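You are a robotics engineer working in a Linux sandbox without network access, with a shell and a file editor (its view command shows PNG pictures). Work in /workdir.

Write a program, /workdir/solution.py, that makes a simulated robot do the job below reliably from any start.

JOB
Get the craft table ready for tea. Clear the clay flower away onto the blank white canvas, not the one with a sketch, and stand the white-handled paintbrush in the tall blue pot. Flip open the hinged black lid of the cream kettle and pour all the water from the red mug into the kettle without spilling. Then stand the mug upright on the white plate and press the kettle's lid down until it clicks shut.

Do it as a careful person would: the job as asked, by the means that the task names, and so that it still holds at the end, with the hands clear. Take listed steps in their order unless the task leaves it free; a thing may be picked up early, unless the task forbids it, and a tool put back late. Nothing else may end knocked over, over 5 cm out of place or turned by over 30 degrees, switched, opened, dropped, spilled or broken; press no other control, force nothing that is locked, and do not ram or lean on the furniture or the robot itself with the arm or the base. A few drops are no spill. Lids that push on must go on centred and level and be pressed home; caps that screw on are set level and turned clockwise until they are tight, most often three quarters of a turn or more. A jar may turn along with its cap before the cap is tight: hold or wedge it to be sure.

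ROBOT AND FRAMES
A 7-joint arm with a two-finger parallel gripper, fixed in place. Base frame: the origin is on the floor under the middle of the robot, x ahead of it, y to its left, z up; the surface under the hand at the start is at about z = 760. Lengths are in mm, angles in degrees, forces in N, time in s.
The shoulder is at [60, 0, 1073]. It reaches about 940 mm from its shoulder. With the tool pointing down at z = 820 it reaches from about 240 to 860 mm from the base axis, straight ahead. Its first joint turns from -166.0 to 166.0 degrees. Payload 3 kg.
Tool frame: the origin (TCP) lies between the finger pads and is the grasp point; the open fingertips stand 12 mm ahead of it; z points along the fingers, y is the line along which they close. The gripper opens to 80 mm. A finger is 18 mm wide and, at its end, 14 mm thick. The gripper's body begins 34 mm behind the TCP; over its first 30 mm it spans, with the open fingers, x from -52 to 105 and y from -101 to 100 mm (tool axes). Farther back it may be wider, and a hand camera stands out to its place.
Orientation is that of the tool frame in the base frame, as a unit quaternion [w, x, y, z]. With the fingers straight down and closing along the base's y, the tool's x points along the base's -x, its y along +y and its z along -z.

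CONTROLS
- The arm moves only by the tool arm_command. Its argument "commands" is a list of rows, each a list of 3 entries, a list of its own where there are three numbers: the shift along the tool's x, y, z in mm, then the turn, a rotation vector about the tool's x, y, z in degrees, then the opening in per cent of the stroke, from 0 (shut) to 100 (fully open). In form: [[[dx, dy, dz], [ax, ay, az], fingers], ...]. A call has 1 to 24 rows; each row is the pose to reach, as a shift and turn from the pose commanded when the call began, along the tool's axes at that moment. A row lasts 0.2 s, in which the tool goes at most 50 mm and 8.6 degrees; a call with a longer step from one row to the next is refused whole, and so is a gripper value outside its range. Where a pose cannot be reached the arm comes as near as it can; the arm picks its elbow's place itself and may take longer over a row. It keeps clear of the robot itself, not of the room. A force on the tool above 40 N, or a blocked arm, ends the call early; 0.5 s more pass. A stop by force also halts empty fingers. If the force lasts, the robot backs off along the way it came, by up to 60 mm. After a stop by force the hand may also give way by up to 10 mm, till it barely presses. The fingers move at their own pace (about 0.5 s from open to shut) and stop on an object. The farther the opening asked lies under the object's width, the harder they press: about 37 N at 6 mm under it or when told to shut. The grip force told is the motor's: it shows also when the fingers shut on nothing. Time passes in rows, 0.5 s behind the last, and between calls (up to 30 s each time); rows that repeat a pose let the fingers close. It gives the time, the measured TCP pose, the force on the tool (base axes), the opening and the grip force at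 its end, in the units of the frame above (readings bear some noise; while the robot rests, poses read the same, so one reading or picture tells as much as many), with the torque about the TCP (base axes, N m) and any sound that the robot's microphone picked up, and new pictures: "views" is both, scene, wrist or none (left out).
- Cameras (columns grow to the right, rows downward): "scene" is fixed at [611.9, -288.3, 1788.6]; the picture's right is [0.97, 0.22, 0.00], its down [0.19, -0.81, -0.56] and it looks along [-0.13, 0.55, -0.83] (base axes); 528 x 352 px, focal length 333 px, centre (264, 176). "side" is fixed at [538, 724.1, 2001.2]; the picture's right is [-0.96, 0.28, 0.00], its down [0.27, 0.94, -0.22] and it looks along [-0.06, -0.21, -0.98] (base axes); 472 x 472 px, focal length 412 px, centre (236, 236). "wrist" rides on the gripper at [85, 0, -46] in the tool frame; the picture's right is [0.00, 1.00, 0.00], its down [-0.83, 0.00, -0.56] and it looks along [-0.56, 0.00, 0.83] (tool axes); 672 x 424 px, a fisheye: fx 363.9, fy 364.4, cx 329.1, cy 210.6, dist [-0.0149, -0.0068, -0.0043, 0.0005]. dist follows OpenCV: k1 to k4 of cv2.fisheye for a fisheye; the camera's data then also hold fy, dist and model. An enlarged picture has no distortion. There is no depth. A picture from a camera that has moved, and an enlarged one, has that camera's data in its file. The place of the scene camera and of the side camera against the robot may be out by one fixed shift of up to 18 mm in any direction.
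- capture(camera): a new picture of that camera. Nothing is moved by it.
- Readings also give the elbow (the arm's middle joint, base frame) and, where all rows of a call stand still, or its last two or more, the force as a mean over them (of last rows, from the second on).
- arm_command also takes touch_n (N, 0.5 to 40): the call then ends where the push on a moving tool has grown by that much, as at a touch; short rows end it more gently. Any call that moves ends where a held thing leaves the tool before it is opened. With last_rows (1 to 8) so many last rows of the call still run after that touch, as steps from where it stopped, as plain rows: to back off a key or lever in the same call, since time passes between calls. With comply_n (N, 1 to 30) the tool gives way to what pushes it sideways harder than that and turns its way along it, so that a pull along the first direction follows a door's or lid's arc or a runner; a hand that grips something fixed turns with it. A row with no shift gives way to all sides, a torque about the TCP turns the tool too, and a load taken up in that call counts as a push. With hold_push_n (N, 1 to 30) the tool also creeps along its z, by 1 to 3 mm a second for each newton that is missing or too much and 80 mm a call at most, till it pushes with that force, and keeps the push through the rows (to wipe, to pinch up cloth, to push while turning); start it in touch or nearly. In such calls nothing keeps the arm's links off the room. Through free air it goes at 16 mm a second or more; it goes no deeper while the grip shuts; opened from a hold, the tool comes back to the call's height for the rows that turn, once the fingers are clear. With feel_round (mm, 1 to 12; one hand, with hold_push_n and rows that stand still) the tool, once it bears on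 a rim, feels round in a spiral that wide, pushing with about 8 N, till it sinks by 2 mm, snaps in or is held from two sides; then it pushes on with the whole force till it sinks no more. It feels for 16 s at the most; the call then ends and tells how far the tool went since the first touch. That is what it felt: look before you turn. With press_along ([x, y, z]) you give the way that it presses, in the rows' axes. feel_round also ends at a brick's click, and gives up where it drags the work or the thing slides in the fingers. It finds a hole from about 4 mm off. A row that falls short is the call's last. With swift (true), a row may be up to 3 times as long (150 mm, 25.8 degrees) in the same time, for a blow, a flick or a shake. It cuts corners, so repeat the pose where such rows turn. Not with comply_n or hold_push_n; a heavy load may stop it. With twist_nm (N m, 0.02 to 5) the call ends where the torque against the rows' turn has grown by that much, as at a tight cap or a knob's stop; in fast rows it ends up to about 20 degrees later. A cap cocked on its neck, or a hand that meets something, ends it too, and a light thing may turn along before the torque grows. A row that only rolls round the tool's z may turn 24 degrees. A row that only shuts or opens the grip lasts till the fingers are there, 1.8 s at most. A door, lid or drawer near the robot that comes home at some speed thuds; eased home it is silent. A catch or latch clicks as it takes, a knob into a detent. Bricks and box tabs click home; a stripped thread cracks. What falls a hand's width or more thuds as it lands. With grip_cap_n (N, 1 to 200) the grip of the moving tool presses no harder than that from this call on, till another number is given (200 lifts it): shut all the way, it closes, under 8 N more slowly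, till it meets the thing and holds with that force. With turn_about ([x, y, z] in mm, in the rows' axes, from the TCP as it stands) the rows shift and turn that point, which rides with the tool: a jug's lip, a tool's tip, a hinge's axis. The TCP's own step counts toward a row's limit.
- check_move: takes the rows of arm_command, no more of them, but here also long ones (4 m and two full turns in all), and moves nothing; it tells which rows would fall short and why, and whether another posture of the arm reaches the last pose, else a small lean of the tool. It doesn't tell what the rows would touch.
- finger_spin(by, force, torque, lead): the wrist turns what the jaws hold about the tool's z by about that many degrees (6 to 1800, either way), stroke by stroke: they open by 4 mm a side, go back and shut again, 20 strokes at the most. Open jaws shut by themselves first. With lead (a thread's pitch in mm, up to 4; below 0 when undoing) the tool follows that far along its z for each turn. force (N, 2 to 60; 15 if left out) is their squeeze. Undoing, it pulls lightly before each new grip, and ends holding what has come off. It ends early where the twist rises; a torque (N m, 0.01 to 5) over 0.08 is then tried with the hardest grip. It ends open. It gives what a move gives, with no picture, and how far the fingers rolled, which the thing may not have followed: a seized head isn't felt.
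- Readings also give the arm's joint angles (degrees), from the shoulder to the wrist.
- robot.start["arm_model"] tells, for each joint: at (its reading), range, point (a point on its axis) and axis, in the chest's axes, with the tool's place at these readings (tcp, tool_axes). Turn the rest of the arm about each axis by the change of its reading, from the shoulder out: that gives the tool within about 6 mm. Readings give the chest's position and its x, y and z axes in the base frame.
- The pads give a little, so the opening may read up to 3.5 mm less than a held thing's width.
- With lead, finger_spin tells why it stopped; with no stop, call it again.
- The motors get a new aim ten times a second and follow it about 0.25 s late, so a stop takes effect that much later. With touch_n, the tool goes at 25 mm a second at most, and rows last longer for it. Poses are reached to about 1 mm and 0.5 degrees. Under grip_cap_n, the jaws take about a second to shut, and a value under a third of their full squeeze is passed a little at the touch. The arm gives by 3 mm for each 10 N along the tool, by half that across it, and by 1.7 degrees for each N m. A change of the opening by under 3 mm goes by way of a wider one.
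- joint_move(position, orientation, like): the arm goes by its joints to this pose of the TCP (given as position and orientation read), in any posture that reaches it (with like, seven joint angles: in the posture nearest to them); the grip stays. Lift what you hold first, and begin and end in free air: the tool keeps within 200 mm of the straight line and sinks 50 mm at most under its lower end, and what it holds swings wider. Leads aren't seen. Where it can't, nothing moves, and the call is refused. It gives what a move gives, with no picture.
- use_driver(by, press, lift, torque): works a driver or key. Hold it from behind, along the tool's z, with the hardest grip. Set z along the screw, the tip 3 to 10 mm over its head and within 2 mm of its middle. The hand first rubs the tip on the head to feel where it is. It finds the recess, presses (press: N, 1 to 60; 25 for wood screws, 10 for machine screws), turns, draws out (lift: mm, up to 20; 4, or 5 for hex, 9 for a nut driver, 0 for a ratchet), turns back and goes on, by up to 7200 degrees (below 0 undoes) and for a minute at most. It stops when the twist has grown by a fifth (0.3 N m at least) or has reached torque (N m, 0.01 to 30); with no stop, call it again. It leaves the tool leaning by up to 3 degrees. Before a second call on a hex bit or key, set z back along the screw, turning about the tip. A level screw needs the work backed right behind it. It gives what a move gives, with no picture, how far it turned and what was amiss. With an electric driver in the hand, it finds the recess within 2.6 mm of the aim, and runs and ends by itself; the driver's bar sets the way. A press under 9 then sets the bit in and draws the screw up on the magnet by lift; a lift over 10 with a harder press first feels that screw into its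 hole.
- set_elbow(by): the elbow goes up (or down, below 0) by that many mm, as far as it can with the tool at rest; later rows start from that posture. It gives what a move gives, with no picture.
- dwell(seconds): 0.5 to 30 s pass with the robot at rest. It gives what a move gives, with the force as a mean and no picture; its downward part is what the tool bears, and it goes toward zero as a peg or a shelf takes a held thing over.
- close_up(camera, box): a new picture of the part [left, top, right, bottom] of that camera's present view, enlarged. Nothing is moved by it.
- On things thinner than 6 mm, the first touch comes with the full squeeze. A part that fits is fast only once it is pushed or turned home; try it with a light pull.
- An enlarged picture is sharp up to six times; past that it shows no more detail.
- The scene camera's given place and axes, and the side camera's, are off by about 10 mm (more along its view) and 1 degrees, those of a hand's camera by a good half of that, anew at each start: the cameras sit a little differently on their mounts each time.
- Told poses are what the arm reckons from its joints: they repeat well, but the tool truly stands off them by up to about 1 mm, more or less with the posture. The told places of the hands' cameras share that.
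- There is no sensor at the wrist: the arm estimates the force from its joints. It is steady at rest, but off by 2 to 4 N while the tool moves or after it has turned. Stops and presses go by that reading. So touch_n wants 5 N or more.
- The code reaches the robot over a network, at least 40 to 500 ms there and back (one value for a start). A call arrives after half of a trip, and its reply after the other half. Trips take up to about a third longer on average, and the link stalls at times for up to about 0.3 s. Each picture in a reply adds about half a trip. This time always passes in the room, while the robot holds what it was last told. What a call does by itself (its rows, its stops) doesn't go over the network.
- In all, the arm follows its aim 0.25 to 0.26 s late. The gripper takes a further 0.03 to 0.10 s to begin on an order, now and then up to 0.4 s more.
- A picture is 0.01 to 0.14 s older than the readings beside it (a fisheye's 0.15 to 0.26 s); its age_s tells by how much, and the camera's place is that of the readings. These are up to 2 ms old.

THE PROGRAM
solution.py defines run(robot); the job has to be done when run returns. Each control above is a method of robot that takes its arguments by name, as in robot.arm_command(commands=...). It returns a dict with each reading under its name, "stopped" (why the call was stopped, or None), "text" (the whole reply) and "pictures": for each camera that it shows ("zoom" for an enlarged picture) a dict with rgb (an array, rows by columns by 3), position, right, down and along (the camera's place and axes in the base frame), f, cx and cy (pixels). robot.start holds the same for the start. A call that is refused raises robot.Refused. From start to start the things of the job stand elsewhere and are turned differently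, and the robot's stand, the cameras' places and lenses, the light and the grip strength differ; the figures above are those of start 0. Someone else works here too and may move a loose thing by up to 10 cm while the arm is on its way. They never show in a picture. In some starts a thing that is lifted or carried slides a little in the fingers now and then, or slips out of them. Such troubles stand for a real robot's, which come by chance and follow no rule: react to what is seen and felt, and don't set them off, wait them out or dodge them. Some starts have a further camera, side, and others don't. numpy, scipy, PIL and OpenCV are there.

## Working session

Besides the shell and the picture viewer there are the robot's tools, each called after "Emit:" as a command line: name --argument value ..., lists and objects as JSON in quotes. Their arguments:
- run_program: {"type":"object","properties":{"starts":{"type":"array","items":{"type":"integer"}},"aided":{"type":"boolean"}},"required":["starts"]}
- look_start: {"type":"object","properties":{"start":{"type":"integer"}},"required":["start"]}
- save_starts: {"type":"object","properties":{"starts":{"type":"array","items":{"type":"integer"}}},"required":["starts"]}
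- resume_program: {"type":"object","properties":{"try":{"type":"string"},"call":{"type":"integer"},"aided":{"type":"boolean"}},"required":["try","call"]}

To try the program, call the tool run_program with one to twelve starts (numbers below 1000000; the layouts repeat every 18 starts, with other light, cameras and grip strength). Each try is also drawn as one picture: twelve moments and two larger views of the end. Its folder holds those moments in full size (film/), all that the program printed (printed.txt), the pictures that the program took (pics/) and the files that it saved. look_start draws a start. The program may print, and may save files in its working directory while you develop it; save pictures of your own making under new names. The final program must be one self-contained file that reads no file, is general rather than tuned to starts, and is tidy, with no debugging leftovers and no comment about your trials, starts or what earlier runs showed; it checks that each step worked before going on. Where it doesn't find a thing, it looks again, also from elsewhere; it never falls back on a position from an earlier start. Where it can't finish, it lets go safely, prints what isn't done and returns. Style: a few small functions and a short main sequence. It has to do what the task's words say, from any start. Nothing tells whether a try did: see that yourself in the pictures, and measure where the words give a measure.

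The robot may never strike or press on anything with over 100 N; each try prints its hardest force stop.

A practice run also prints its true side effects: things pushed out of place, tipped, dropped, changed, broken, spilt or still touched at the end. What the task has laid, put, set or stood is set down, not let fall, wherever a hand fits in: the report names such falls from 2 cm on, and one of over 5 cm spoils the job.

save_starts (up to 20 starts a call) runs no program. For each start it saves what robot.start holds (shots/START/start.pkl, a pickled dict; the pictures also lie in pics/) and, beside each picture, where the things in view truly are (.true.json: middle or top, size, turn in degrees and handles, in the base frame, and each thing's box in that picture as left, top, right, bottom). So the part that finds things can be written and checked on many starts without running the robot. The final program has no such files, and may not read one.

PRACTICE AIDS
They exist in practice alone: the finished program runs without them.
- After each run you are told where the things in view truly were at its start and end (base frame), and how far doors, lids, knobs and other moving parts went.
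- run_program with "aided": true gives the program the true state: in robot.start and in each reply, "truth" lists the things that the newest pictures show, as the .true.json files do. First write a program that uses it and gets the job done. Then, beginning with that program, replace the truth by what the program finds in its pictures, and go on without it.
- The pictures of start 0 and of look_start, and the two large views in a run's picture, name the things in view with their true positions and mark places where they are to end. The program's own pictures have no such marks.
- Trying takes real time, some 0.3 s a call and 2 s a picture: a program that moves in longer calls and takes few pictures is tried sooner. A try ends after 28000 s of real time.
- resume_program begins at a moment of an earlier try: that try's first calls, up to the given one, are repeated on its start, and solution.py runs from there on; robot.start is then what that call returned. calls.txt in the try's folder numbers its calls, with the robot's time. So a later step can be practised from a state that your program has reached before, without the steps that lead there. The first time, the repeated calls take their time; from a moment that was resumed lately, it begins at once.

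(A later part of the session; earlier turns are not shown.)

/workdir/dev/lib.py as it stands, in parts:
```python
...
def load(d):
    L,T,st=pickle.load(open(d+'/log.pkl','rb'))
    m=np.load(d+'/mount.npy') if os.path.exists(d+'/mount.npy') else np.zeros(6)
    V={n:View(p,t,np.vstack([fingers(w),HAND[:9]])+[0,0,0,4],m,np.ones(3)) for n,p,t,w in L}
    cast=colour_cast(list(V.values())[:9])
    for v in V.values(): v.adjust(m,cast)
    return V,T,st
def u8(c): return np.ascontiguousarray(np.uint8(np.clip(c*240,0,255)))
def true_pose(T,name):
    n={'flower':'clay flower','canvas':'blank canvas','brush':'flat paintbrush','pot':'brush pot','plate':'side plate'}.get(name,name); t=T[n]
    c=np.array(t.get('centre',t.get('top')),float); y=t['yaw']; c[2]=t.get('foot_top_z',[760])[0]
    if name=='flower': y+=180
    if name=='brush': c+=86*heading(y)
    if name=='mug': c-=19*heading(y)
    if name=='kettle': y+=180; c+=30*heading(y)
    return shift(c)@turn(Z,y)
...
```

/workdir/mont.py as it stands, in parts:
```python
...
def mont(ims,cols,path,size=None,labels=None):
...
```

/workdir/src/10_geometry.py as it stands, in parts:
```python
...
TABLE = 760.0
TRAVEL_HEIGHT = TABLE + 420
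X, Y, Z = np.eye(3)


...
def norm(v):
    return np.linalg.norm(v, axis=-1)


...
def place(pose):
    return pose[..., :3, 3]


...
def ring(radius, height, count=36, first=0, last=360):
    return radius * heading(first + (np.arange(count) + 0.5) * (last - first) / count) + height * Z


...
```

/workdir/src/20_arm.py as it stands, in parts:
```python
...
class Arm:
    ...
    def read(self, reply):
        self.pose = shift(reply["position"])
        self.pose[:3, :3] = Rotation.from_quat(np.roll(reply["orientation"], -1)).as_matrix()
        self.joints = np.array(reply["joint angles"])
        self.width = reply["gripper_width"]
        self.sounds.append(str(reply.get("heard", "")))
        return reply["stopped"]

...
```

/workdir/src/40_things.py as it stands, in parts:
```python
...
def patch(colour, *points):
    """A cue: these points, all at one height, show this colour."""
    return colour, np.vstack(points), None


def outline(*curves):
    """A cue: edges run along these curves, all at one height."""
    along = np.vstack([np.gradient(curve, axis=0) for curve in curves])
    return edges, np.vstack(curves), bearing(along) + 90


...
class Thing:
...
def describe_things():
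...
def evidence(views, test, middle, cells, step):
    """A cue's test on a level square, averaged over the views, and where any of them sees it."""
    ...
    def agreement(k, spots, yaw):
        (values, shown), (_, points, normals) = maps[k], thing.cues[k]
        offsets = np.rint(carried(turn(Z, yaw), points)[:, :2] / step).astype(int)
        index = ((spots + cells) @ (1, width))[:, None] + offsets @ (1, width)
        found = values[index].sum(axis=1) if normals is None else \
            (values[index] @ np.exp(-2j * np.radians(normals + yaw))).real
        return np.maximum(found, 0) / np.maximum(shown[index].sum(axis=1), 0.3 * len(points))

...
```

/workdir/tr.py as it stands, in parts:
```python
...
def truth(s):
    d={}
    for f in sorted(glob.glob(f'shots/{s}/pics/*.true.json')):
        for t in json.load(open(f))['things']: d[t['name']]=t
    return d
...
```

```bash
cd /workdir && cat src/30_view.py src/40_things.py && cat dev/lib.py dev/t6.py dev/collect.py mont.py
```

```text
# ---------------------------------------------------------------- pictures

class View:
    """A picture with its camera's geometry. The hand and what it holds are masked out."""

    def __init__(self, picture, tool, riding, mount, cast):
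        self.picture, self.tool, self.riding = picture, tool, riding
        self.rgb = np.ascontiguousarray(picture["rgb"])
        self.focal = np.array([picture["f"], picture.get("fy", picture["f"])])
        self.middle = np.array([picture["cx"], picture["cy"]])
        self.bend = picture.get("dist")
        self.told = shift(picture["position"])
        self.told[:3, :3] = np.transpose([picture[axis] for axis in ("right", "down", "along")])
        self.adjust(mount, cast)

    def mounted(self, mount):
        """The camera's pose if it sits on the hand shifted and turned by these six numbers."""
        error = shift(mount[:3]) @ turn(mount[3:], 1)
        return self.tool @ error @ np.linalg.inv(self.tool) @ self.told

    def adjust(self, mount, cast):
        self.pose = self.mounted(mount)
        towards = carried(np.linalg.inv(self.pose) @ self.tool, self.riding[:, :3])
        limit = np.sqrt(np.maximum(0, norm(towards) ** 2 - self.riding[:, 3] ** 2))
        free = (self.rays(self.lattice()) @ towards.T < limit).all(axis=-1)
        free = cv2.resize(np.float32(free), self.rgb.shape[1::-1])
        balanced = np.minimum(self.rgb / cast, 255 / cast.max())
        self.layers = np.float32(np.dstack([balanced / np.percentile(balanced.max(axis=-1), 95), free]))

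    def lattice(self):
        """Every fourth pixel."""
        return np.dstack(np.meshgrid(*(np.arange(1.5, length, 4) for length in self.rgb.shape[1::-1])))

    def rays(self, pixels):
        """Unit rays in the camera's own axes."""
        flat = (pixels - self.middle) / self.focal
        if self.bend is not None:
            flat = cv2.fisheye.undistortPoints(flat.reshape(1, -1, 2), np.eye(3), self.bend).reshape(flat.shape)
        return unit(np.concatenate([flat, np.ones_like(flat[..., :1])], axis=-1))

    def pixels(self, x, y, z):
        """The column and the row at which points of the base frame show."""
        right, down, along = (row[0] * x + (row[1] * y + (row[2] * z + row[3]))
                              for row in np.linalg.inv(self.pose)[:3].tolist())
        scale = 1 / np.maximum(along, 1)
        if self.bend is not None:
            radius = np.sqrt(right * right + down * down) + 1e-6
            angle = np.arctan(radius * scale)
            scale = angle / radius * np.polyval(np.float32([*self.bend[::-1], 1]), angle * angle)
        return [np.float32(np.clip(side * scale * f + c, -9, 9999))
                for side, f, c in zip((right, down), self.focal.tolist(), self.middle.tolist())]

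    def plan(self, middle, cells, step):
        """The picture as seen from straight above on a level square (rows along y), and where that is in view."""
        side = np.float32(np.arange(-cells, cells + 1) * step)
        x, y, z = middle.tolist()
        blur = 0.4 * step * self.focal[0] / norm(middle - place(self.pose))
        layers = cv2.GaussianBlur(self.layers, (0, 0), blur) if blur > 0.5 else self.layers
        found = cv2.remap(layers, *self.pixels(x + side[None], y + side[:, None], z), cv2.INTER_LINEAR)
        return found[..., :3], found[..., 3] > 0.98


def colour_cast(views):
    """The tint that grey and white things have in these pictures."""
    colours = np.vstack([view.rgb[::3, ::3].reshape(-1, 3) for view in views]).astype(float)
    colours = colours[(colours.min(axis=1) > 90) & (colours.max(axis=1) < 235)]
    colours, cast = colours / colours[:, 1:2], np.ones(3)
    for spread in (0.28, 0.16, 0.12):
        cast = np.median(colours[np.ptp(colours / cast, axis=1) < spread], axis=0)
    return cast


def calibrate(views):
    """How the camera sits on the hand: the mount with which rays to the same features meet."""
    sift, features, pairs = cv2.SIFT_create(1500, contrastThreshold=0.02), [], []
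    for view in views:
        spots, looks = sift.detectAndCompute(cv2.cvtColor(view.rgb, cv2.COLOR_RGB2GRAY), np.uint8(view.layers[..., 3]))
        features.append((view.rays(cv2.KeyPoint_convert(spots)), looks))

    def misses(mount, pairs):
        poses, out = [view.mounted(mount) for view in views], []
        for i, j, rays_i, rays_j in pairs:
            a, b = rays_i @ poses[i][:3, :3].T, rays_j @ poses[j][:3, :3].T
            base = unit(place(poses[j]) - place(poses[i]))
            across_a, across_b = np.cross(base, a), np.cross(base, b)
            out.append(np.degrees((across_a * b).sum(axis=1) / np.hypot(norm(across_a), norm(across_b))))
        return np.concatenate(out)

    for i, j in itertools.combinations(range(len(views)), 2):
        matches = [(best.queryIdx, best.trainIdx) for best, second in
                   cv2.BFMatcher().knnMatch(features[i][1], features[j][1], k=2) if best.distance < 0.7 * second.distance]
        if len(matches) >= 10:
            a, b = (features[k][0][list(rows)] for k, rows in zip((i, j), zip(*matches)))
            likely = abs(misses(np.zeros(6), [(i, j, a, b)])) < 2
            pairs.append((i, j, a[likely], b[likely]))
    mount = np.zeros(6)
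    for loss in ("soft_l1", "cauchy"):
        mount = least_squares(misses, mount, loss=loss, f_scale=0.08, args=(pairs,)).x
    return mount


def raised_points(view, others):
    """Points of whatever stands up from the table, found as the height at which the views agree."""
    eye, size = place(view.pose), view.rgb.shape[1::-1]
    rays = view.rays(view.lattice()) @ view.pose[:3, :3].T
    slope = np.float32(rays / np.maximum(-rays[..., 2:], 0.1))
    heights = np.arange(-8, 310, 6)

    def pattern(source, height):
        points = np.float32(eye + slope * (eye[2] - TABLE - height))
        spots = [cv2.resize(side, size) for side in source.pixels(*np.moveaxis(points, -1, 0))]
        red, _, _, shown = cv2.split(cv2.remap(source.layers, *spots, cv2.INTER_LINEAR))
        detail = cv2.log(cv2.GaussianBlur(red + 0.15, (0, 0), 1))
        return detail - cv2.blur(detail, (9, 9)), cv2.erode(shown, np.ones((13, 13))) > 0.98

    def overlap(a, b):
        return cv2.blur(a * b, (9, 9))

    own, seen = pattern(view, 0)
    strength, agreement = overlap(own, own), []
    for height in heights:
        votes = np.array([shown * overlap(own, other) / np.sqrt(strength * overlap(other, other) + 2e-8)
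                          for other, shown in (pattern(source, height) for source in others)])
        agreement.append((votes.sum(axis=0) - votes.min(axis=0)) / (len(votes) - 1))
    best, score = heights[np.argmax(agreement, axis=0)], np.max(agreement, axis=0)
    rival = np.max([(abs(best - height) > 20) * votes for height, votes in zip(heights, agreement)], axis=0)
    sure = seen & (score > 0.75) & (score > rival + 0.15) & (best > 30) & (best < heights[-1])
    points = eye + cv2.resize(slope, size)[sure] * (eye[2] - TABLE - best[sure, None])
    cells, counts = np.unique(np.round(points / 6), axis=0, return_counts=True)
    cells = 6 * cells[counts > 3]
    return cells[cKDTree(cells).query_ball_point(cells, 15, return_length=True) > 5]


# ---------------------------------------------------------------- what the things look like

def ramp(value, zero, one):
    return np.clip((value - zero) / (one - zero), 0, 1)


def brightness(r, g, b):
    return np.maximum(np.maximum(r, g), b) + 0.02


def saturation(r, g, b):
    return 1 - (np.minimum(np.minimum(r, g), b) + 0.02) / brightness(r, g, b)


def white(*rgb):
    return ramp(saturation(*rgb), 0.26, 0.16) * ramp(brightness(*rgb), 0.35, 0.8)


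def grey(*rgb):
    return ramp(saturation(*rgb), 0.36, 0.22)


def black(*rgb):
    return ramp(saturation(*rgb), 0.4, 0.25) * ramp(brightness(*rgb), 0.62, 0.42)


def red(r, g, b):
    return ramp(r / (g + 0.02), 1.4, 1.9)


def blue(r, g, b):
    return ramp((b - r) / (b + 0.05), 0.06, 0.18) * ramp(g / (b + 0.01), 0.6, 0.75) * ramp(b, 0.85, 0.65)


def clay(r, g, b):
    warmth = (r - b) / (r + 0.02)
    return ramp(warmth, -0.03, 0.06) * ramp(warmth, 0.28, 0.2) * ramp(g, 0.3, 0.55)


def orange(r, g, b):
    return ramp((r - g - abs(g - b)) / (r + 0.1), 0.02, 0.16)


def edges(*rgb):
    """The strength of edges, with their direction as a doubled angle in the complex plane."""
    slopes = [cv2.Sobel(level, -1, 1, 0) + 1j * cv2.Sobel(level, -1, 0, 1)
              for level in (cv2.GaussianBlur(np.log(channel + 0.15), (0, 0), 0.7) for channel in rgb)]
    energy = sum(abs(slope) ** 2 for slope in slopes)
    return sum(slope ** 2 for slope in slopes) / (0.6 * energy + 0.4 * cv2.dilate(energy, np.ones((5, 5))) + 0.03)


def patch(colour, *points):
    """A cue: these points, all at one height, show this colour."""
    return colour, np.vstack(points), None


def outline(*curves):
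    """A cue: edges run along these curves, all at one height."""
    along = np.vstack([np.gradient(curve, axis=0) for curve in curves])
    return edges, np.vstack(curves), bearing(along) + 90


def both_sides(a, b, count):
    line = np.linspace(a, b, count)
    return line, line * (1, -1, 1)


def petal_arcs():
    return [petal[:3] + ring(petal[3], 0, 9, bearing(petal) - 100, bearing(petal) + 100) for petal in PETALS]


def tube(bottom, top, height):
    return np.vstack([ring(radius, level, 40) for radius, level in np.linspace((bottom, 0), (top, height), 14)])


PETALS = np.array([(8.4, 30.4, 14, 11), (-18.4, 27, 14, 9.5), (-25, -3, 14, 12.5),
                   (-5.6, -27, 14, 13.5), (20.6, -18, 14, 12.5), (24, 10.4, 14, 10.5)])
BRUSH_END = np.array([-179.0, 0, 3.5])
POT_HEIGHT = 95
MUG_HEIGHT, MUG_RADIUS = 95, 39
MUG_HANDLE = np.array([(48, 0, 76), (60, 0, 74), (70, 0, 65), (73, 0, 52), (68, 0, 36), (54, 0, 22)], float)
KETTLE_RIM = 196
HINGE, KNOB = np.array([-60.0, 0, 199]), np.array([14.5, 0, 221])


def lid_turn(angle):
    return shift(HINGE) @ turn(-Y, angle) @ shift(-HINGE)


def kettle_body(lid_angle):
    lid = np.vstack([ring(radius, level) for radius, level in ((58, 199), (50, 192), (35, 194), (18, 194), (35, 205))])
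    lid = np.vstack([np.minimum(lid, (42, 99, 999)), KNOB + ring(11, 4, 8)])
    handle = [*both_sides((-65, 9, 186), (-132, 9, 184), 8), *both_sides((-138, 8, 175), (-138, 8, 45), 12)]
    spout_and_switch = [*both_sides((42, 41, 196), (79, 3, 196), 7), (-55, -82, 0) + tube(20, 20, 30)]
    return np.vstack([tube(78, 59, KETTLE_RIM), carried(lid_turn(lid_angle), lid), *handle, *spout_and_switch])


class Thing:
    """A thing's looks and shape about its foot, and its pose once it is found.

    The first cue does not depend on how the thing is turned. feet lists the heights above the table
    at which it may lie, and symmetry is the turn after which it looks the same (0 if it is round)."""

    def __init__(self, name, cues, body, symmetry=360, feet=(0,)):
        self.name, self.cues, self.body, self.symmetry, self.feet = name, cues, body, symmetry, feet
        self.size = max(norm(points[:, :2]).max() for _, points, _ in cues)
        self.pose = None

    @property
    def yaw(self):
        return bearing(self.pose[:3, 0])

    def point(self, local):
        return carried(self.pose, np.array([local], float))[0]

    def top(self):
        return self.point(self.cues[1][1].mean(axis=0))


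def describe_things():
    corners = np.array([(100, 75, 17), (-100, 75, 17), (-100, -75, 17), (100, -75, 17)], float)
    return [
        Thing("flower", [patch(clay, ring(8, 14, 6), ring(22, 14, 12)), outline(*petal_arcs()),
                         patch(clay, PETALS[:, :3])], tube(40, 20, 35), feet=(12, 8, 0, 17)),
        Thing("canvas", [patch(white, ring(35, 17, 8), ring(68, 17, 24)),
                         outline(*(np.linspace(a, b, 16)[1:-1] for a, b in zip(corners, np.roll(corners, 1, axis=0))))],
              corners, symmetry=180),
        Thing("brush", [patch(orange, ring(1, 3.5, 3)), outline(*both_sides((-5, 3.1, 3.5), (-175, 2.7, 3.5), 30)),
                        patch(white, np.linspace((-45, 0, 3.5), (-175, 0, 3.5), 24)),
                        patch(orange, (-5, 0, 3.5), (5, 0, 3.5))],
              np.linspace(BRUSH_END, (7, 0, 3.5), 20), feet=(8, 0, 17)),
        Thing("pot", [patch(blue, ring(12, 60, 6), ring(24, 60, 12)), outline(ring(35, 94), ring(31, 94)),
                      patch(blue, ring(20, 10, 12))], tube(30, 36, POT_HEIGHT), symmetry=0, feet=(0, 8)),
        Thing("kettle", [patch(black, ring(20, 197, 8), ring(42, 197, 16)),
                         outline(ring(58.5, 197, 20, 48, 160), ring(58.5, 197, 20, 200, 312)),
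                         patch(black, *both_sides((-82, 5, 180), (-125, 5, 180), 6)),
                         outline(*both_sides((-80, 11, 177), (-122, 11, 177), 8)),
                         outline(*both_sides((47, 35, 195), (74, 10, 195), 8))], kettle_body(0)),
        Thing("mug", [outline(ring(37.7, 95)), patch(grey, ring(15, 95, 6), ring(31, 95, 16)),
                      patch(red, ring(42, 60)), patch(red, *both_sides((66, 4, 62), (72, 4, 62), 2))],
              np.vstack([tube(MUG_RADIUS, MUG_RADIUS, MUG_HEIGHT), MUG_HANDLE + 5 * X]), feet=(0, 7)),
        Thing("plate", [patch(white, ring(45, 19, 8), ring(88, 19, 24)), outline(ring(99, 19, 60))],
              tube(70, 100, 20), symmetry=0)]


# ---------------------------------------------------------------- finding things

def evidence(views, test, middle, cells, step):
    """A cue's test on a level square, averaged over the views, and where any of them sees it."""
    total, weights = 0, 0
    for view in views:
        colour, shown = view.plan(middle, cells, step)
        shown = cv2.erode(np.float32(shown), np.ones((5, 5)))
        total, weights = total + shown * test(*cv2.split(colour)), weights + shown
    return (total / np.maximum(weights, 1)).ravel(), (weights > 0).ravel()


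def matches(views, thing, middle, reach, step, yaws):
    """Yields scores from 0 to 1 with the poses near a place that fit the thing's cues, best first."""
    span, cells = int(reach / step), int((reach + thing.size) / step) + 4
    width = 2 * cells + 1
    maps = [evidence(views, test, middle + points[0, 2] * Z, cells, step) for test, points, _ in thing.cues]

    def agreement(k, spots, yaw):
        (values, shown), (_, points, normals) = maps[k], thing.cues[k]
        offsets = np.rint(carried(turn(Z, yaw), points)[:, :2] / step).astype(int)
        index = ((spots + cells) @ (1, width))[:, None] + offsets @ (1, width)
        found = values[index].sum(axis=1) if normals is None else \
            (values[index] @ np.exp(-2j * np.radians(normals + yaw))).real
        return np.maximum(found, 0) / np.maximum(shown[index].sum(axis=1), 0.3 * len(points))

    spots = np.mgrid[-span:span + 1, -span:span + 1].reshape(2, -1).T
    spots = spots[np.argsort(-agreement(0, spots, 0))[:5000]]
    scores = np.array([np.prod([agreement(k, spots, yaw) for k in range(len(maps))], axis=0) for yaw in yaws])
    best = scores.max(axis=0)
    while True:
        k = best.argmax()
        yield best[k], shift(middle + np.r_[spots[k] * step, 0]) @ turn(Z, yaws[scores[:, k].argmax()])
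        best[norm(spots - spots[k]) * step < 60] = 0


def rough_matches(views, thing, middle, reach, step):
    yaws = np.arange(0, max(thing.symmetry, 1), max(1, np.degrees(1.3 * step / thing.size)))
    return matches(views, thing, middle, reach, step, yaws)


def fine_match(views, thing, pose, reach=6, feet=None):
    """The best score and pose close to a given one."""
    yaws = bearing(pose[:3, 0]) + (np.degrees(np.arange(-7, 8) / thing.size) if thing.symmetry else np.zeros(1))
    levels = [pose[2, 3]] if feet is None else TABLE + np.array(feet)
    return max((next(matches(views, thing, np.r_[pose[:2, 3], level], reach, 0.8, yaws)) for level in levels),
               key=lambda match: match[0])

import glob,pickle,sys,time,os
sys.path.insert(0,'/workdir')
from mont import mont
for f in sorted(glob.glob('/workdir/src/*.py')): exec(compile(open(f).read(),f,'exec'))
np.set_printoptions(precision=2,suppress=True,linewidth=200)
def load(d):
    L,T,st=pickle.load(open(d+'/log.pkl','rb'))
    m=np.load(d+'/mount.npy') if os.path.exists(d+'/mount.npy') else np.zeros(6)
    V={n:View(p,t,np.vstack([fingers(w),HAND[:9]])+[0,0,0,4],m,np.ones(3)) for n,p,t,w in L}
    cast=colour_cast(list(V.values())[:9])
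    for v in V.values(): v.adjust(m,cast)
    return V,T,st
def u8(c): return np.ascontiguousarray(np.uint8(np.clip(c*240,0,255)))
def true_pose(T,name):
    n={'flower':'clay flower','canvas':'blank canvas','brush':'flat paintbrush','pot':'brush pot','plate':'side plate'}.get(name,name); t=T[n]
    c=np.array(t.get('centre',t.get('top')),float); y=t['yaw']; c[2]=t.get('foot_top_z',[760])[0]
    if name=='flower': y+=180
    if name=='brush': c+=86*heading(y)
    if name=='mug': c-=19*heading(y)
    if name=='kettle': y+=180; c+=30*heading(y)
    return shift(c)@turn(Z,y)
def err(p,q,sym=360):
    dy=wrapped(bearing(p[:3,0])-bearing(q[:3,0])); dy=0 if not sym else wrapped(dy*360/sym)*sym/360
    return '(%.1f,%.1f,%.0f|%.1f)'%(*(place(p)-place(q)),dy)
exec(open('dev/lib.py').read())
for d in sys.argv[1:]:
    V,T,st=load(d); vs=list(V.values()); print(d)
    for th,n in zip(describe_things(),['clay flower','blank canvas','flat paintbrush','brush pot','kettle lid','mug','side plate']):
        t=time.time(); tp=true_pose(T,th.name)
        c=list(itertools.islice(rough_matches(vs[:9],th,np.array([500,100,TABLE+th.feet[0]]),900,3),3)); t=time.time()-t
        c2=list(itertools.islice(rough_matches([V[n+'0']],th,place(tp),130,2),2))
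        s,p=fine_match([V[n+'0']],th,c2[0][1],feet=th.feet); s2,_=fine_match([V[n+'0']],th,c2[1][1])
        print('  %-7s %.0fs'%(th.name,t),' '.join('%.2f@%.0f'%(s,norm(place(p)-place(tp))) for s,p in c),'| near',' '.join('%.2f@%.0f'%(s,norm(place(p)-place(tp))) for s,p in c2),'| fine %.2f (%.2f)'%(s,s2),err(p,tp,th.symmetry))
import pickle
def note(*a): print(*a,file=open('notes.txt','a'))
def run(robot):
    arm=Arm(robot); log=[]; T={t['name']:t for t in robot.start['truth']}
    def go(g):
        try: arm.swing_to(g,arm.chain.posture(g[None],0)[0])
        except Setback as e:
            note('setback',e)
            try: arm.move(g)
            except Setback as e: note('setback2',e)
    def shot(name):
        o=robot.capture(camera='wrist'); T.update({t['name']:t for t in o['truth']})
        log.append((name,o['pictures']['wrist'],arm.pose,arm.width))
    for i,az in enumerate(np.linspace(-45,67,9)):
        r,lean,yaw=[(340,12,0),(480,-22,25),(340,12,0),(480,-22,-25)][i%4]
        go(pointing(r*heading(az)+1270*Z,az+yaw,lean)); shot('s%d'%i)
    for name in ['side plate','kettle lid','mug','flat paintbrush','clay flower','blank canvas','brush pot']:
        c=np.array(T[name].get('centre',T[name].get('top')))
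        for k,(side,back) in enumerate([(0,0),(70,50),(-70,50)] if name in('clay flower','brush pot') else [(0,0)]):
            r=min(max(norm(c[:2])-60,380),720)-back; az=bearing(c); z=1180 if name=='kettle lid' else 1130
            at=r*heading(az)+side*heading(az+90)+z*Z
            lean=np.degrees(np.arctan2(norm(c[:2])-r+75,z+55-c[2]))-31
            go(pointing(at,az,max(lean,-20 if r<560 else -5))); shot(name+str(k))
    pickle.dump((log,T,robot.start),open('log.pkl','wb'))
import numpy as np,cv2
def mont(ims,cols,path,size=None,labels=None):
    if size: ims=[cv2.resize(i,size,interpolation=cv2.INTER_AREA) for i in ims]
    ims=[np.dstack([i]*3) if i.ndim==2 else i for i in ims]
    h=max(i.shape[0] for i in ims); w=max(i.shape[1] for i in ims)
    rows=-(-len(ims)//cols); M=np.zeros((rows*h,cols*w,3),np.uint8)
    for k,i in enumerate(ims):
        y,x=k//cols*h,k%cols*w; M[y:y+i.shape[0],x:x+i.shape[1]]=np.clip(i,0,255)
        if labels: cv2.putText(M,str(labels[k]),(x+3,y+14),0,.45,(255,0,255),1)
    cv2.imwrite(path,M[...,::-1])
```

View /workdir/start0/pics/000_scene.png

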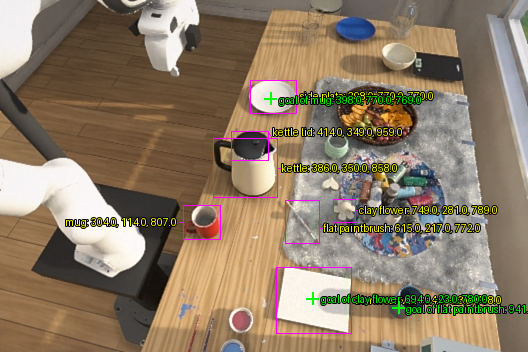

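```bash
cd /workdir && export OMP_NUM_THREADS=1 OPENBLAS_NUM_THREADS=1 && cat tr.py && cat > dev/t7.py <<'E'
exec(open('dev/lib.py').read())
V,T,st=load(sys.argv[1])
mont([V['s%d'%i].rgb for i in range(9)],3,'v/a.png',(560,353),list(range(9)))
for k,t in T.items(): print(k,{a:b for a,b in t.items() if a not in('name','box')})
E
python dev/t7.py runs/006_start7; python - <<'E'
import sys; sys.path.insert(0,'/workdir')
from tr import truth
import numpy as np
for s in range(18):
    T=truth(s)
    print(s,' '.join('%s(%d,%d|%d)'%(n.split()[-1][:4],*T[n].get('centre',T[n].get('top'))[:2],T[n].get('yaw',0)) for n in ['clay flower','blank canvas','flat paintbrush','brush pot','kettle','mug','side plate'] if n in T))
E
```

```text
import json,pickle,glob,sys
def truth(s):
    d={}
    for f in sorted(glob.glob(f'shots/{s}/pics/*.true.json')):
        for t in json.load(open(f))['things']: d[t['name']]=t
    return d
if __name__=='__main__':
  names=set()
  for s in range(18): names|=set(truth(s))
  for n in sorted(names):
    print(n)
    for s in range(18):
        t=truth(s).get(n)
        if t: print('  ',s,' '.join(f"{k}={v}" for k,v in t.items() if k not in('name','box','moves')).replace('.0,',',').replace('.0]',']'))
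        else: print('  ',s,None)
  for s in range(18):
    st=pickle.load(open(f'shots/{s}/start.pkl','rb'))
    print(s,st['position'],st['orientation'],st['chest position'],st['pictures']['scene']['position'],list(st['pictures']), st['pictures']['wrist']['f'],st['pictures']['wrist']['rgb'].shape)
clay flower {'centre': [699.0, 231.0, 789.0], 'size': [73.0, 82.0, 35.0], 'yaw': -180.0, 'tilt': 0, 'foot_top_z': [772.0, 807.0]}
blank canvas {'centre': [671.0, -108.0, 768.0], 'size': [200.0, 150.0, 17.0], 'yaw': -146.0, 'tilt': 0, 'foot_top_z': [760.0, 777.0]}
flat paintbrush {'centre': [543.0, 259.0, 772.0], 'size': [186.0, 7.0, 7.0], 'yaw': -72.0, 'tilt': 0, 'foot_top_z': [768.0, 775.0]}
brush pot {'centre': [945.0, -92.0, 808.0], 'size': [72.0, 70.0, 95.0], 'yaw': -125.0, 'tilt': 0, 'foot_top_z': [760.0, 855.0]}
kettle lid {'centre': [280.0, 306.0, 959.0], 'handles': [[264.0, 304.0, 982.0]], 'moves': 'turns', 'axis': [-0.09, 1.0, 0.0], 'pivot': [338.0, 310.0, 959.0], 'now': -0.0, 'shut_open': [0.0, 82.0]}
mug {'centre': [454.0, 79.0, 807.0], 'size': [116.0, 78.0, 95.0], 'yaw': 152.0, 'tilt': 0, 'foot_top_z': [760.0, 855.0], 'handles': [[407.0, 104.0, 815.0]]}
kettle {'centre': [308.0, 308.0, 858.0], 'size': [219.0, 156.0, 196.0], 'yaw': 5.0, 'tilt': 0, 'foot_top_z': [760.0, 956.0], 'handles': [[402.0, 316.0, 873.0]]}
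side plate {'centre': [430.0, 612.0, 770.0], 'size': [200.0, 197.0, 20.0], 'yaw': -108.0, 'tilt': 0, 'foot_top_z': [760.0, 780.0]}
water pot {'centre': [643.0, 484.0, 800.0], 'size': [85.0, 82.0, 64.0], 'yaw': -180.0, 'tilt': 0, 'foot_top_z': [768.0, 832.0]}
tea biscuit {'centre': [681.0, 623.0, 790.0], 'size': [57.0, 57.0, 5.0], 'yaw': 177.0, 'tilt': 27, 'foot_top_z': [769.0, 810.0]}
kettle switch {'centre': [341.0, 214.0, 782.0], 'handles': [[344.0, 210.0, 786.0]], 'moves': 'turns', 'axis': [0.82, 0.57, 0.0], 'pivot': [318.0, 246.0, 782.0], 'now': -0.0, 'shut_open': [0.0, 14.0]}
red paint dish {'centre': [450.0, -180.0, 773.0], 'size': [66.0, 64.0, 25.0], 'yaw': 180.0, 'tilt': 0, 'foot_top_z': [760.0, 785.0]}
silver bottle flip lid {'centre': [771.0, 220.0, 872.0], 'handles': [[757.0, 224.0, 873.0]], 'moves': 'turns', 'axis': [0.3, 0.95, 0.0], 'pivot': [785.0, 215.0, 869.0], 'now': -0.0, 'shut_open': [0.0, 150.0]}
paint cap {'centre': [848.0, 212.0, 861.0], 'size': [28.0, 28.0, 16.0], 'yaw': 180.0, 'tilt': 0, 'foot_top_z': [852.0, 869.0]}
clay heart {'centre': [644.0, 334.0, 774.0], 'size': [57.0, 53.0, 12.0], 'yaw': 180.0, 'tilt': 0, 'foot_top_z': [768.0, 780.0]}
silver paint bottle {'centre': [771.0, 220.0, 819.0], 'size': [34.0, 34.0, 94.0], 'yaw': 180.0, 'tilt': 0, 'foot_top_z': [772.0, 866.0]}
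stone taupe bottle flip lid {'centre': [838.0, 298.0, 872.0], 'handles': [[823.0, 301.0, 873.0]], 'moves': 'turns', 'axis': [0.19, 0.98, 0.0], 'pivot': [852.0, 295.0, 869.0], 'now': -0.0, 'shut_open': [0.0, 150.0]}
ivory bottle flip lid {'centre': [847.0, 212.0, 872.0], 'handles': [[833.0, 215.0, 873.0]], 'moves': 'turns', 'axis': [0.19, 0.98, 0.0], 'pivot': [862.0, 209.0, 869.0], 'now': -0.0, 'shut_open': [0.0, 150.0]}
ivory paint bottle {'centre': [848.0, 212.0, 819.0], 'size': [34.0, 34.0, 94.0], 'yaw': 180.0, 'tilt': 0, 'foot_top_z': [772.0, 866.0]}
dryer switch {'centre': [864.0, -209.0, 993.0], 'moves': 'turns', 'axis': [0.0, 0.0, 1.0], 'pivot': [868.0, -210.0, 993.0], 'now': -10.0, 'shut_open': [-10.0, 10.0]}
dryer heat dial {'centre': [861.0, -382.0, 989.0], 'handles': [[856.0, -382.0, 989.0]], 'moves': 'turns', 'axis': [1.0, 0.0, 0.0], 'pivot': [869.0, -382.0, 989.0], 'now': -50.0, 'shut_open': [-50.0, 50.0]}
blue paint dish {'centre': [450.0, -265.0, 773.0], 'size': [66.0, 64.0, 25.0], 'yaw': 180.0, 'tilt': 0, 'foot_top_z': [760.0, 785.0]}
sketched canvas {'centre': [630.0, -350.0, 768.0], 'size': [200.0, 150.0, 17.0], 'yaw': -87.0, 'tilt': 0, 'foot_top_z': [760.0, 777.0]}
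0 flow(749,281|-180) canv(694,-23|2) pain(615,217|-45) pot(941,11|115) kett(386,350|-180) mug(304,114|-143) plat(398,770|-22)
1 flow(700,381|180) canv(694,51|-91) pain(588,343|-101) pot(903,101|-7) kett(336,450|180) mug(343,248|-64) plat(400,754|47)
2 flow(749,381|-180) canv(725,30|-102) pain(611,362|51) pot(890,74|48) kett(393,446|93) mug(480,183|-106) plat(474,725|-63)
3 flow(699,381|-180) canv(613,62|-87) pain(607,307|95) pot(901,86|74) kett(403,390|-136) mug(343,59|-113) plat(424,736|-151)
4 flow(699,331|-180) canv(676,-15|166) pain(532,286|-96) pot(958,5|98) kett(337,332|-71) mug(359,107|-161) plat(407,656|-165)
5 flow(699,331|-180) canv(683,-5|6) pain(555,203|62) pot(967,34|115) kett(315,418|-168) mug(379,83|-173) plat(320,779|-46)
6 flow(699,381|-180) canv(670,34|73) pain(583,305|-1) pot(924,96|149) kett(336,450|-180) mug(329,67|172) plat(316,755|14)
7 flow(699,231|-180) canv(671,-108|-146) pain(543,259|-72) pot(945,-92|-125) kett(308,308|5) mug(454,79|152) plat(430,612|-108)
8 flow(750,281|180) canv(724,-56|110) pain(612,431|58) pot(938,25|83) kett(396,412|112) mug(308,155|-66) plat(472,786|-169)
9 flow(750,331|180) canv(710,1|147) pain(617,247|133) pot(948,11|-6) kett(374,398|99) mug(504,95|-79) plat(412,729|73)
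10 flow(699,231|-180) canv(704,-94|7) pain(569,147|142) pot(966,-21|-172) kett(295,203|141) mug(462,-25|33) plat(305,569|171)
11 flow(750,481|180) canv(745,171|9) pain(589,393|75) pot(938,165|116) kett(359,560|-4) mug(293,241|-83) plat(432,807|-34)
12 flow(700,381|180) canv(600,29|-90) pain(536,457|99) pot(972,76|7) kett(341,417|13) mug(399,166|-18) plat(436,716|-79)
13 flow(699,331|-180) canv(607,-2|-102) pain(584,257|-7) pot(942,60|148) kett(405,421|-9) mug(304,164|100) plat(317,821|92)
14 flow(700,331|180) canv(660,2|-25) pain(566,269|-141) pot(931,38|97) kett(327,391|88) mug(458,110|114) plat(338,775|47)
15 flow(749,381|-180) canv(654,52|104) pain(645,345|108) pot(962,35|164) kett(352,443|169) mug(465,113|-63) plat(349,790|133)
16 flow(749,281|-180) canv(670,-83|90) pain(604,264|-107) pot(829,-73|154) kett(397,318|4) mug(500,139|178) plat(440,737|143)
17 flow(835,-296|135) canv(557,-494|134) pain(734,-220|-64) pot(680,-611|-174) kett(527,-14|129) mug(438,-199|-142) plat(759,151|-103)
```

View /workdir/v/a.png

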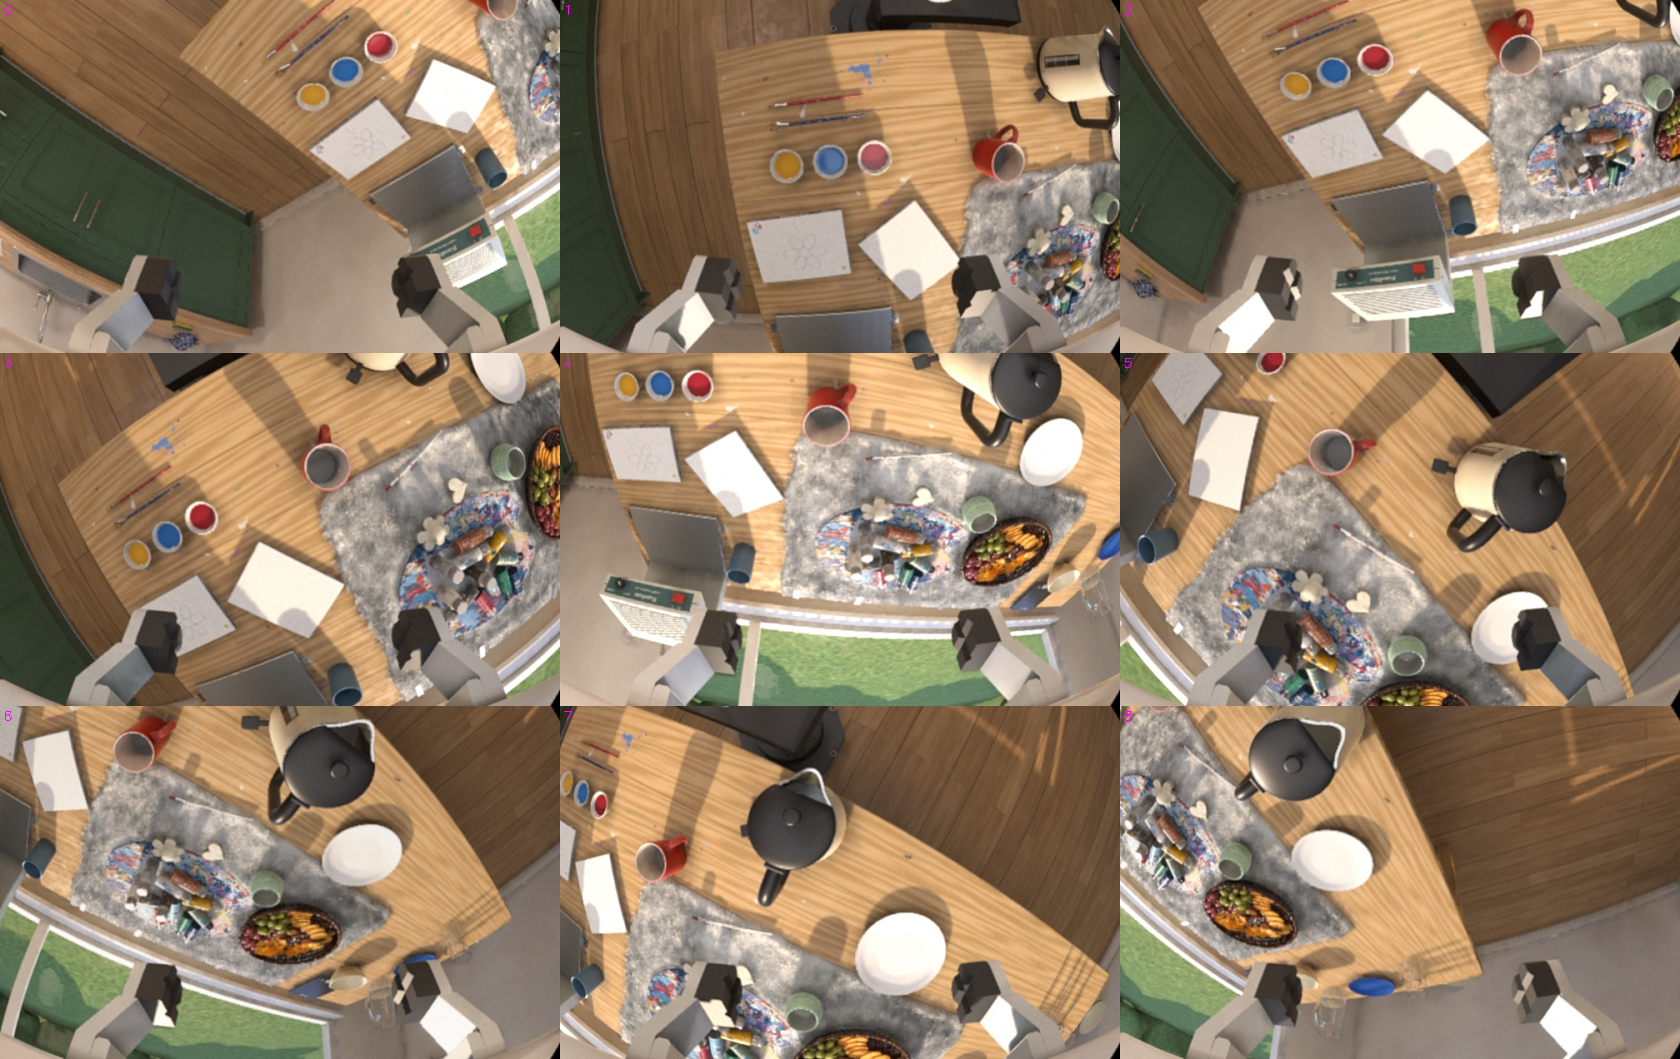

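```bash
cd /workdir && export OMP_NUM_THREADS=1 OPENBLAS_NUM_THREADS=1 && cat > dev/t8.py <<'E'
exec(open('dev/lib.py').read())
V,T,st=load(sys.argv[1]); vs=list(V.values())[:9]; ims=[];lab=[]
for th in describe_things():
    if th.name in('canvas','mug'): continue
    test,points,_=th.cues[0]; mid=np.array([500,100,TABLE+th.feet[0]])
    v,s=evidence(vs,test,mid+points[0,2]*Z,300,3)
    im=np.dstack([u8(abs(v).reshape(601,601))]*3); p=(place(true_pose(T,th.name))-mid)/3+300
    cv2.circle(im,(int(p[0]),int(p[1])),15,(255,0,0),1); ims.append(im); lab.append(th.name)
mont(ims,3,'v/a.png',(500,500),lab)
E
python dev/t8.py runs/006_start7
```

```text
(no output)
```

View /workdir/v/a.png

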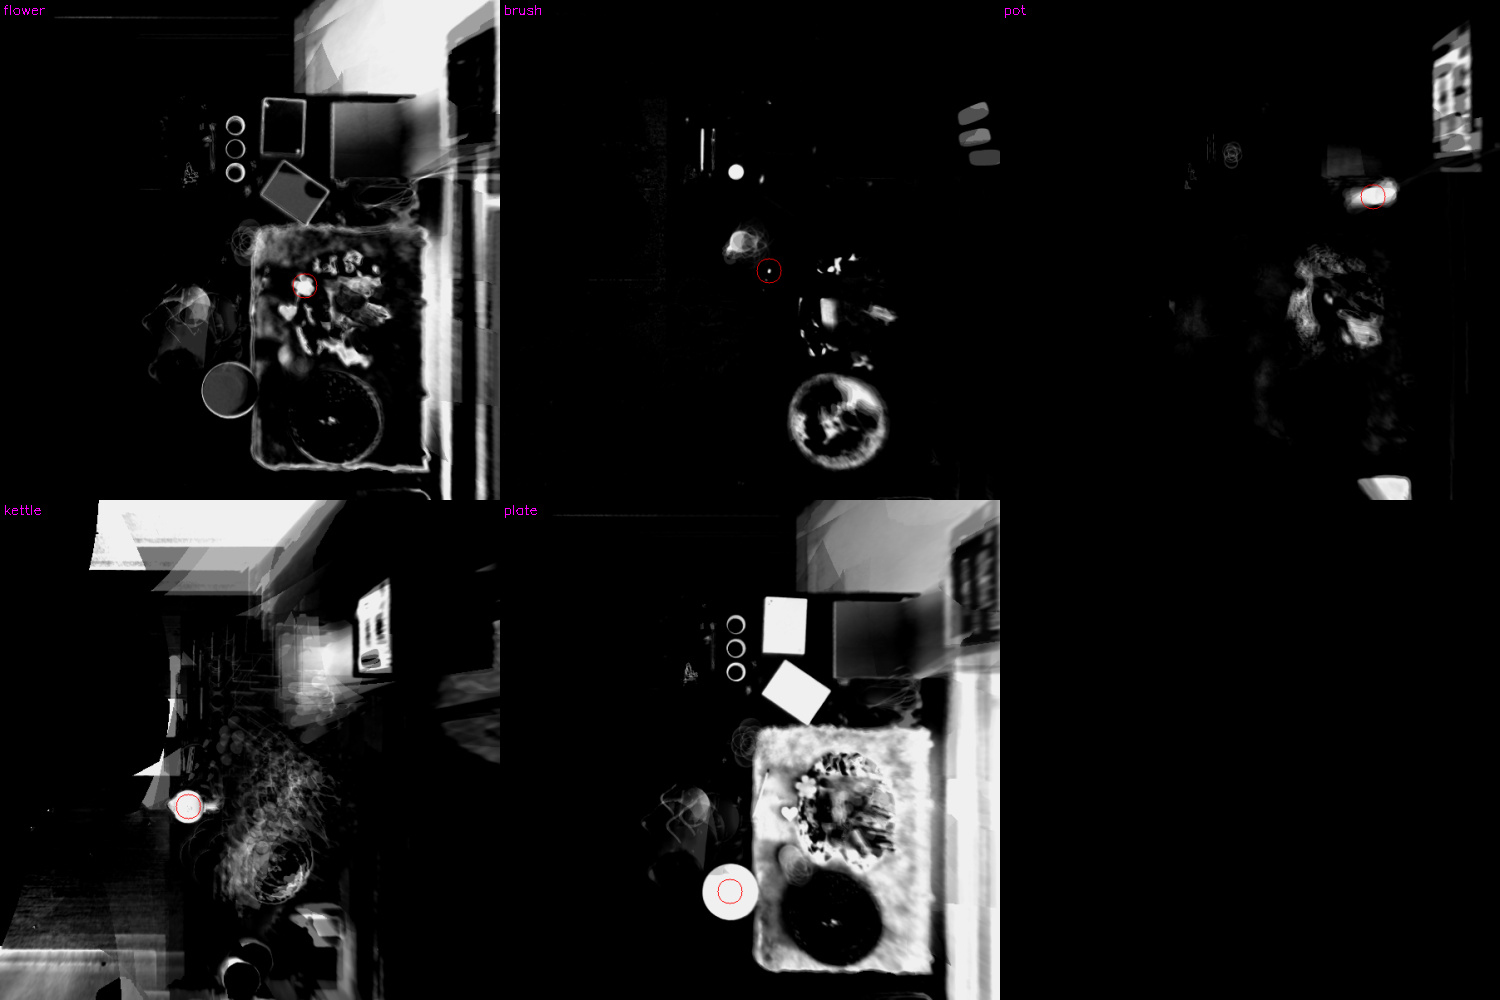

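```bash
cd /workdir && export OMP_NUM_THREADS=1 OPENBLAS_NUM_THREADS=1 && python - <<'E'
p='src/40_things.py'; s=open(p).read()
s=s.replace('''[patch(black, ring(20, 197, 8), ring(42, 197, 16)),
                         outline(ring(58.5, 197, 20, 48, 160), ring(58.5, 197, 20, 200, 312)),''','''[outline(ring(58.5, 197, 48)), patch(black, ring(20, 197, 8), ring(42, 197, 16)),''')
s=s.replace('''[patch(white, ring(45, 19, 8), ring(88, 19, 24)), outline(ring(99, 19, 60))]''','''[outline(ring(99, 19, 60)), patch(white, ring(45, 19, 8), ring(88, 19, 24))]''')
s=s.replace('''    spots = spots[np.argsort(-agreement(0, spots, 0))[:5000]]
''','''    promise = agreement(0, spots, 0) * (norm(middle[:2] + spots * step) < REACH)
    spots = spots[np.argsort(-promise)[:3000 + len(spots) // 30]]
''')
open(p,'w').write(s)
p='src/10_geometry.py'; s=open(p).read()
s=s.replace("TRAVEL_HEIGHT = TABLE + 420\n","TRAVEL_HEIGHT = TABLE + 420\nREACH = 1080\n")
open(p,'w').write(s)
E
(python dev/t6.py runs/006_start{2,7,11} > v/o1.txt &) ; python dev/t6.py runs/006_start{12,16,17}; sleep 3; cat v/o1.txt
```

```text
runs/006_start12
  flower  1s 0.32@2 0.08@304 0.06@104 | near 0.36@2 0.07@105 | fine 0.36 (0.08) (2.0,0.0,0|0.8)
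  canvas  1s 0.91@231 0.87@1 0.35@165 | near 0.86@0 0.29@123 | fine 0.86 (0.25) (0.0,0.8,0|0.2)
  brush   3s 0.35@255 0.17@3 0.14@599 | near 0.49@2 0.10@71 | fine 0.57 (0.08) (1.2,2.4,0|-0.3)
  pot     0s 0.61@2 0.08@62 0.02@496 | near 0.61@2 0.03@67 | fine 0.65 (0.02) (-0.4,0.0,0|0.0)
  kettle  4s 0.05@3 0.03@1030 0.02@1138 | near 0.08@3 0.01@58 | fine 0.11 (0.00) (-0.4,2.8,0|-1.0)
  mug     2s 0.11@3 0.01@684 0.00@246 | near 0.09@0 0.00@136 | fine 0.10 (0.00) (0.0,0.0,0|0.9)
  plate   1s 0.74@1 0.25@935 0.23@702 | near 0.72@0 0.07@181 | fine 0.67 (0.08) (0.0,0.0,0|0.0)
runs/006_start16
  flower  1s 0.29@3 0.07@311 0.06@750 | near 0.31@4 0.07@156 | fine 0.31 (0.05) (1.6,-1.6,5|0.8)
  canvas  1s 0.87@219 0.83@3 0.40@78 | near 0.88@0 0.43@112 | fine 0.83 (0.36) (0.0,-0.8,0|0.2)
  brush   3s 0.25@409 0.12@268 0.10@2 | near 0.60@2 0.26@74 | fine 0.66 (0.25) (1.6,-1.2,0|-0.3)
  pot     0s 0.50@6 0.03@64 0.02@553 | near 0.31@3 0.04@64 | fine 0.38 (0.03) (-2.8,-1.2,8|0.0)
  kettle  4s 0.05@4 0.02@1001 0.02@926 | near 0.09@4 0.01@68 | fine 0.11 (0.00) (1.6,2.4,0|-0.8)
  mug     2s 0.13@1 0.01@580 0.00@73 | near 0.14@3 0.00@78 | fine 0.16 (0.00) (-2.0,-1.2,0|0.6)
  plate   1s 0.81@3 0.23@1068 0.20@846 | near 0.66@2 0.09@59 | fine 0.52 (0.11) (1.2,0.0,0|0.0)
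runs/006_start17
  flower  1s 0.39@1 0.09@207 0.06@268 | near 0.33@3 0.08@178 | fine 0.31 (0.09) (0.4,-0.4,5|0.2)
  canvas  1s 0.85@246 0.80@0 0.37@177 | near 0.84@2 0.26@71 | fine 0.82 (0.23) (0.0,1.2,0|0.4)
  brush   3s 0.25@405 0.15@140 0.13@101 | near 0.41@2 0.23@109 | fine 0.47 (0.24) (0.8,0.4,0|0.0)
  pot     0s 0.57@4 0.07@67 0.03@453 | near 0.59@3 0.06@63 | fine 0.58 (0.05) (-2.8,3.6,8|0.0)
  kettle  4s 0.08@3 0.06@792 0.02@444 | near 0.11@2 0.00@63 | fine 0.09 (0.00) (1.6,0.4,0|-0.1)
  mug     2s 0.14@2 0.01@270 0.00@73 | near 0.21@2 0.01@71 | fine 0.23 (0.01) (-0.8,0.4,0|2.6)
  plate   0s 0.66@2 0.23@901 0.22@654 | near 0.60@2 0.05@112 | fine 0.48 (0.05) (0.4,0.0,0|0.0)
runs/006_start2
  flower  1s 0.44@2 0.07@762 0.07@107 | near 0.41@3 0.05@105 | fine 0.43 (0.04) (1.2,-2.0,5|1.3)
  canvas  1s 0.90@234 0.86@2 0.30@760 | near 0.88@2 0.32@61 | fine 0.92 (0.29) (-0.8,-1.2,0|0.4)
  brush   3s 0.24@223 0.22@2 0.17@240 | near 0.55@2 0.20@68 | fine 0.70 (0.17) (6.0,2.4,-8|-0.3)
  pot     0s 0.60@3 0.09@64 0.02@450 | near 0.58@2 0.05@68 | fine 0.59 (0.05) (0.4,0.0,0|0.0)
  kettle  4s 0.08@2 0.02@890 0.02@848 | near 0.05@4 0.01@180 | fine 0.08 (0.01) (0.8,0.0,0|2.0)
  mug     2s 0.13@4 0.00@72 0.00@273 | near 0.16@3 0.00@65 | fine 0.21 (0.00) (-1.2,-2.8,0|1.4)
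  plate   0s 0.61@4 0.24@946 0.21@731 | near 0.73@0 0.06@130 | fine 0.68 (0.04) (0.8,-0.8,0|0.0)
runs/006_start7
  flower  1s 0.42@2 0.07@756 0.06@306 | near 0.48@2 0.07@103 | fine 0.45 (0.09) (2.0,0.0,0|0.0)
  canvas  1s 0.87@246 0.86@3 0.31@739 | near 0.89@3 0.27@65 | fine 0.91 (0.27) (-2.0,-2.0,0|0.2)
  brush   3s 0.28@2 0.28@347 0.15@300 | near 0.52@2 0.36@115 | fine 0.65 (0.23) (-2.4,0.4,9|0.0)
  pot     0s 0.49@3 0.07@61 0.01@493 | near 0.54@4 0.10@67 | fine 0.59 (0.09) (2.4,-0.4,0|0.0)
  kettle  4s 0.05@2 0.04@979 0.03@928 | near 0.11@2 0.00@111 | fine 0.15 (0.00) (-0.4,0.8,0|-0.4)
  mug     2s 0.11@5 0.01@720 0.01@680 | near 0.15@4 0.01@63 | fine 0.18 (0.01) (-3.2,-0.4,0|-0.4)
  plate   1s 0.75@3 0.24@978 0.19@733 | near 0.75@0 0.09@180 | fine 0.61 (0.07) (-0.8,0.0,0|0.0)
runs/006_start11
  flower  1s 0.28@3 0.07@466 0.06@101 | near 0.34@3 0.07@122 | fine 0.31 (0.08) (-1.2,-3.6,5|0.0)
  canvas  1s 0.86@280 0.85@3 0.32@71 | near 0.81@0 0.37@73 | fine 0.86 (0.31) (-0.8,-0.8,0|-0.3)
  brush   3s 0.32@307 0.25@1 0.15@229 | near 0.70@2 0.19@136 | fine 0.75 (0.17) (1.2,0.0,0|0.3)
  pot     0s 0.65@2 0.11@68 0.03@461 | near 0.63@4 0.08@66 | fine 0.64 (0.06) (1.6,-0.8,0|0.0)
  kettle  4s 0.06@1152 0.03@3 0.03@1285 | near 0.06@3 0.00@94 | fine 0.09 (0.00) (-1.2,-1.2,0|0.2)
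  mug     2s 0.13@1 0.00@75 0.00@301 | near 0.11@4 0.00@82 | fine 0.17 (0.00) (3.2,0.0,0|-1.9)
  plate   1s 0.23@939 0.23@2 0.21@690 | near 0.84@2 0.09@64 | fine 0.75 (0.06) (0.8,-2.0,0|0.0)
```

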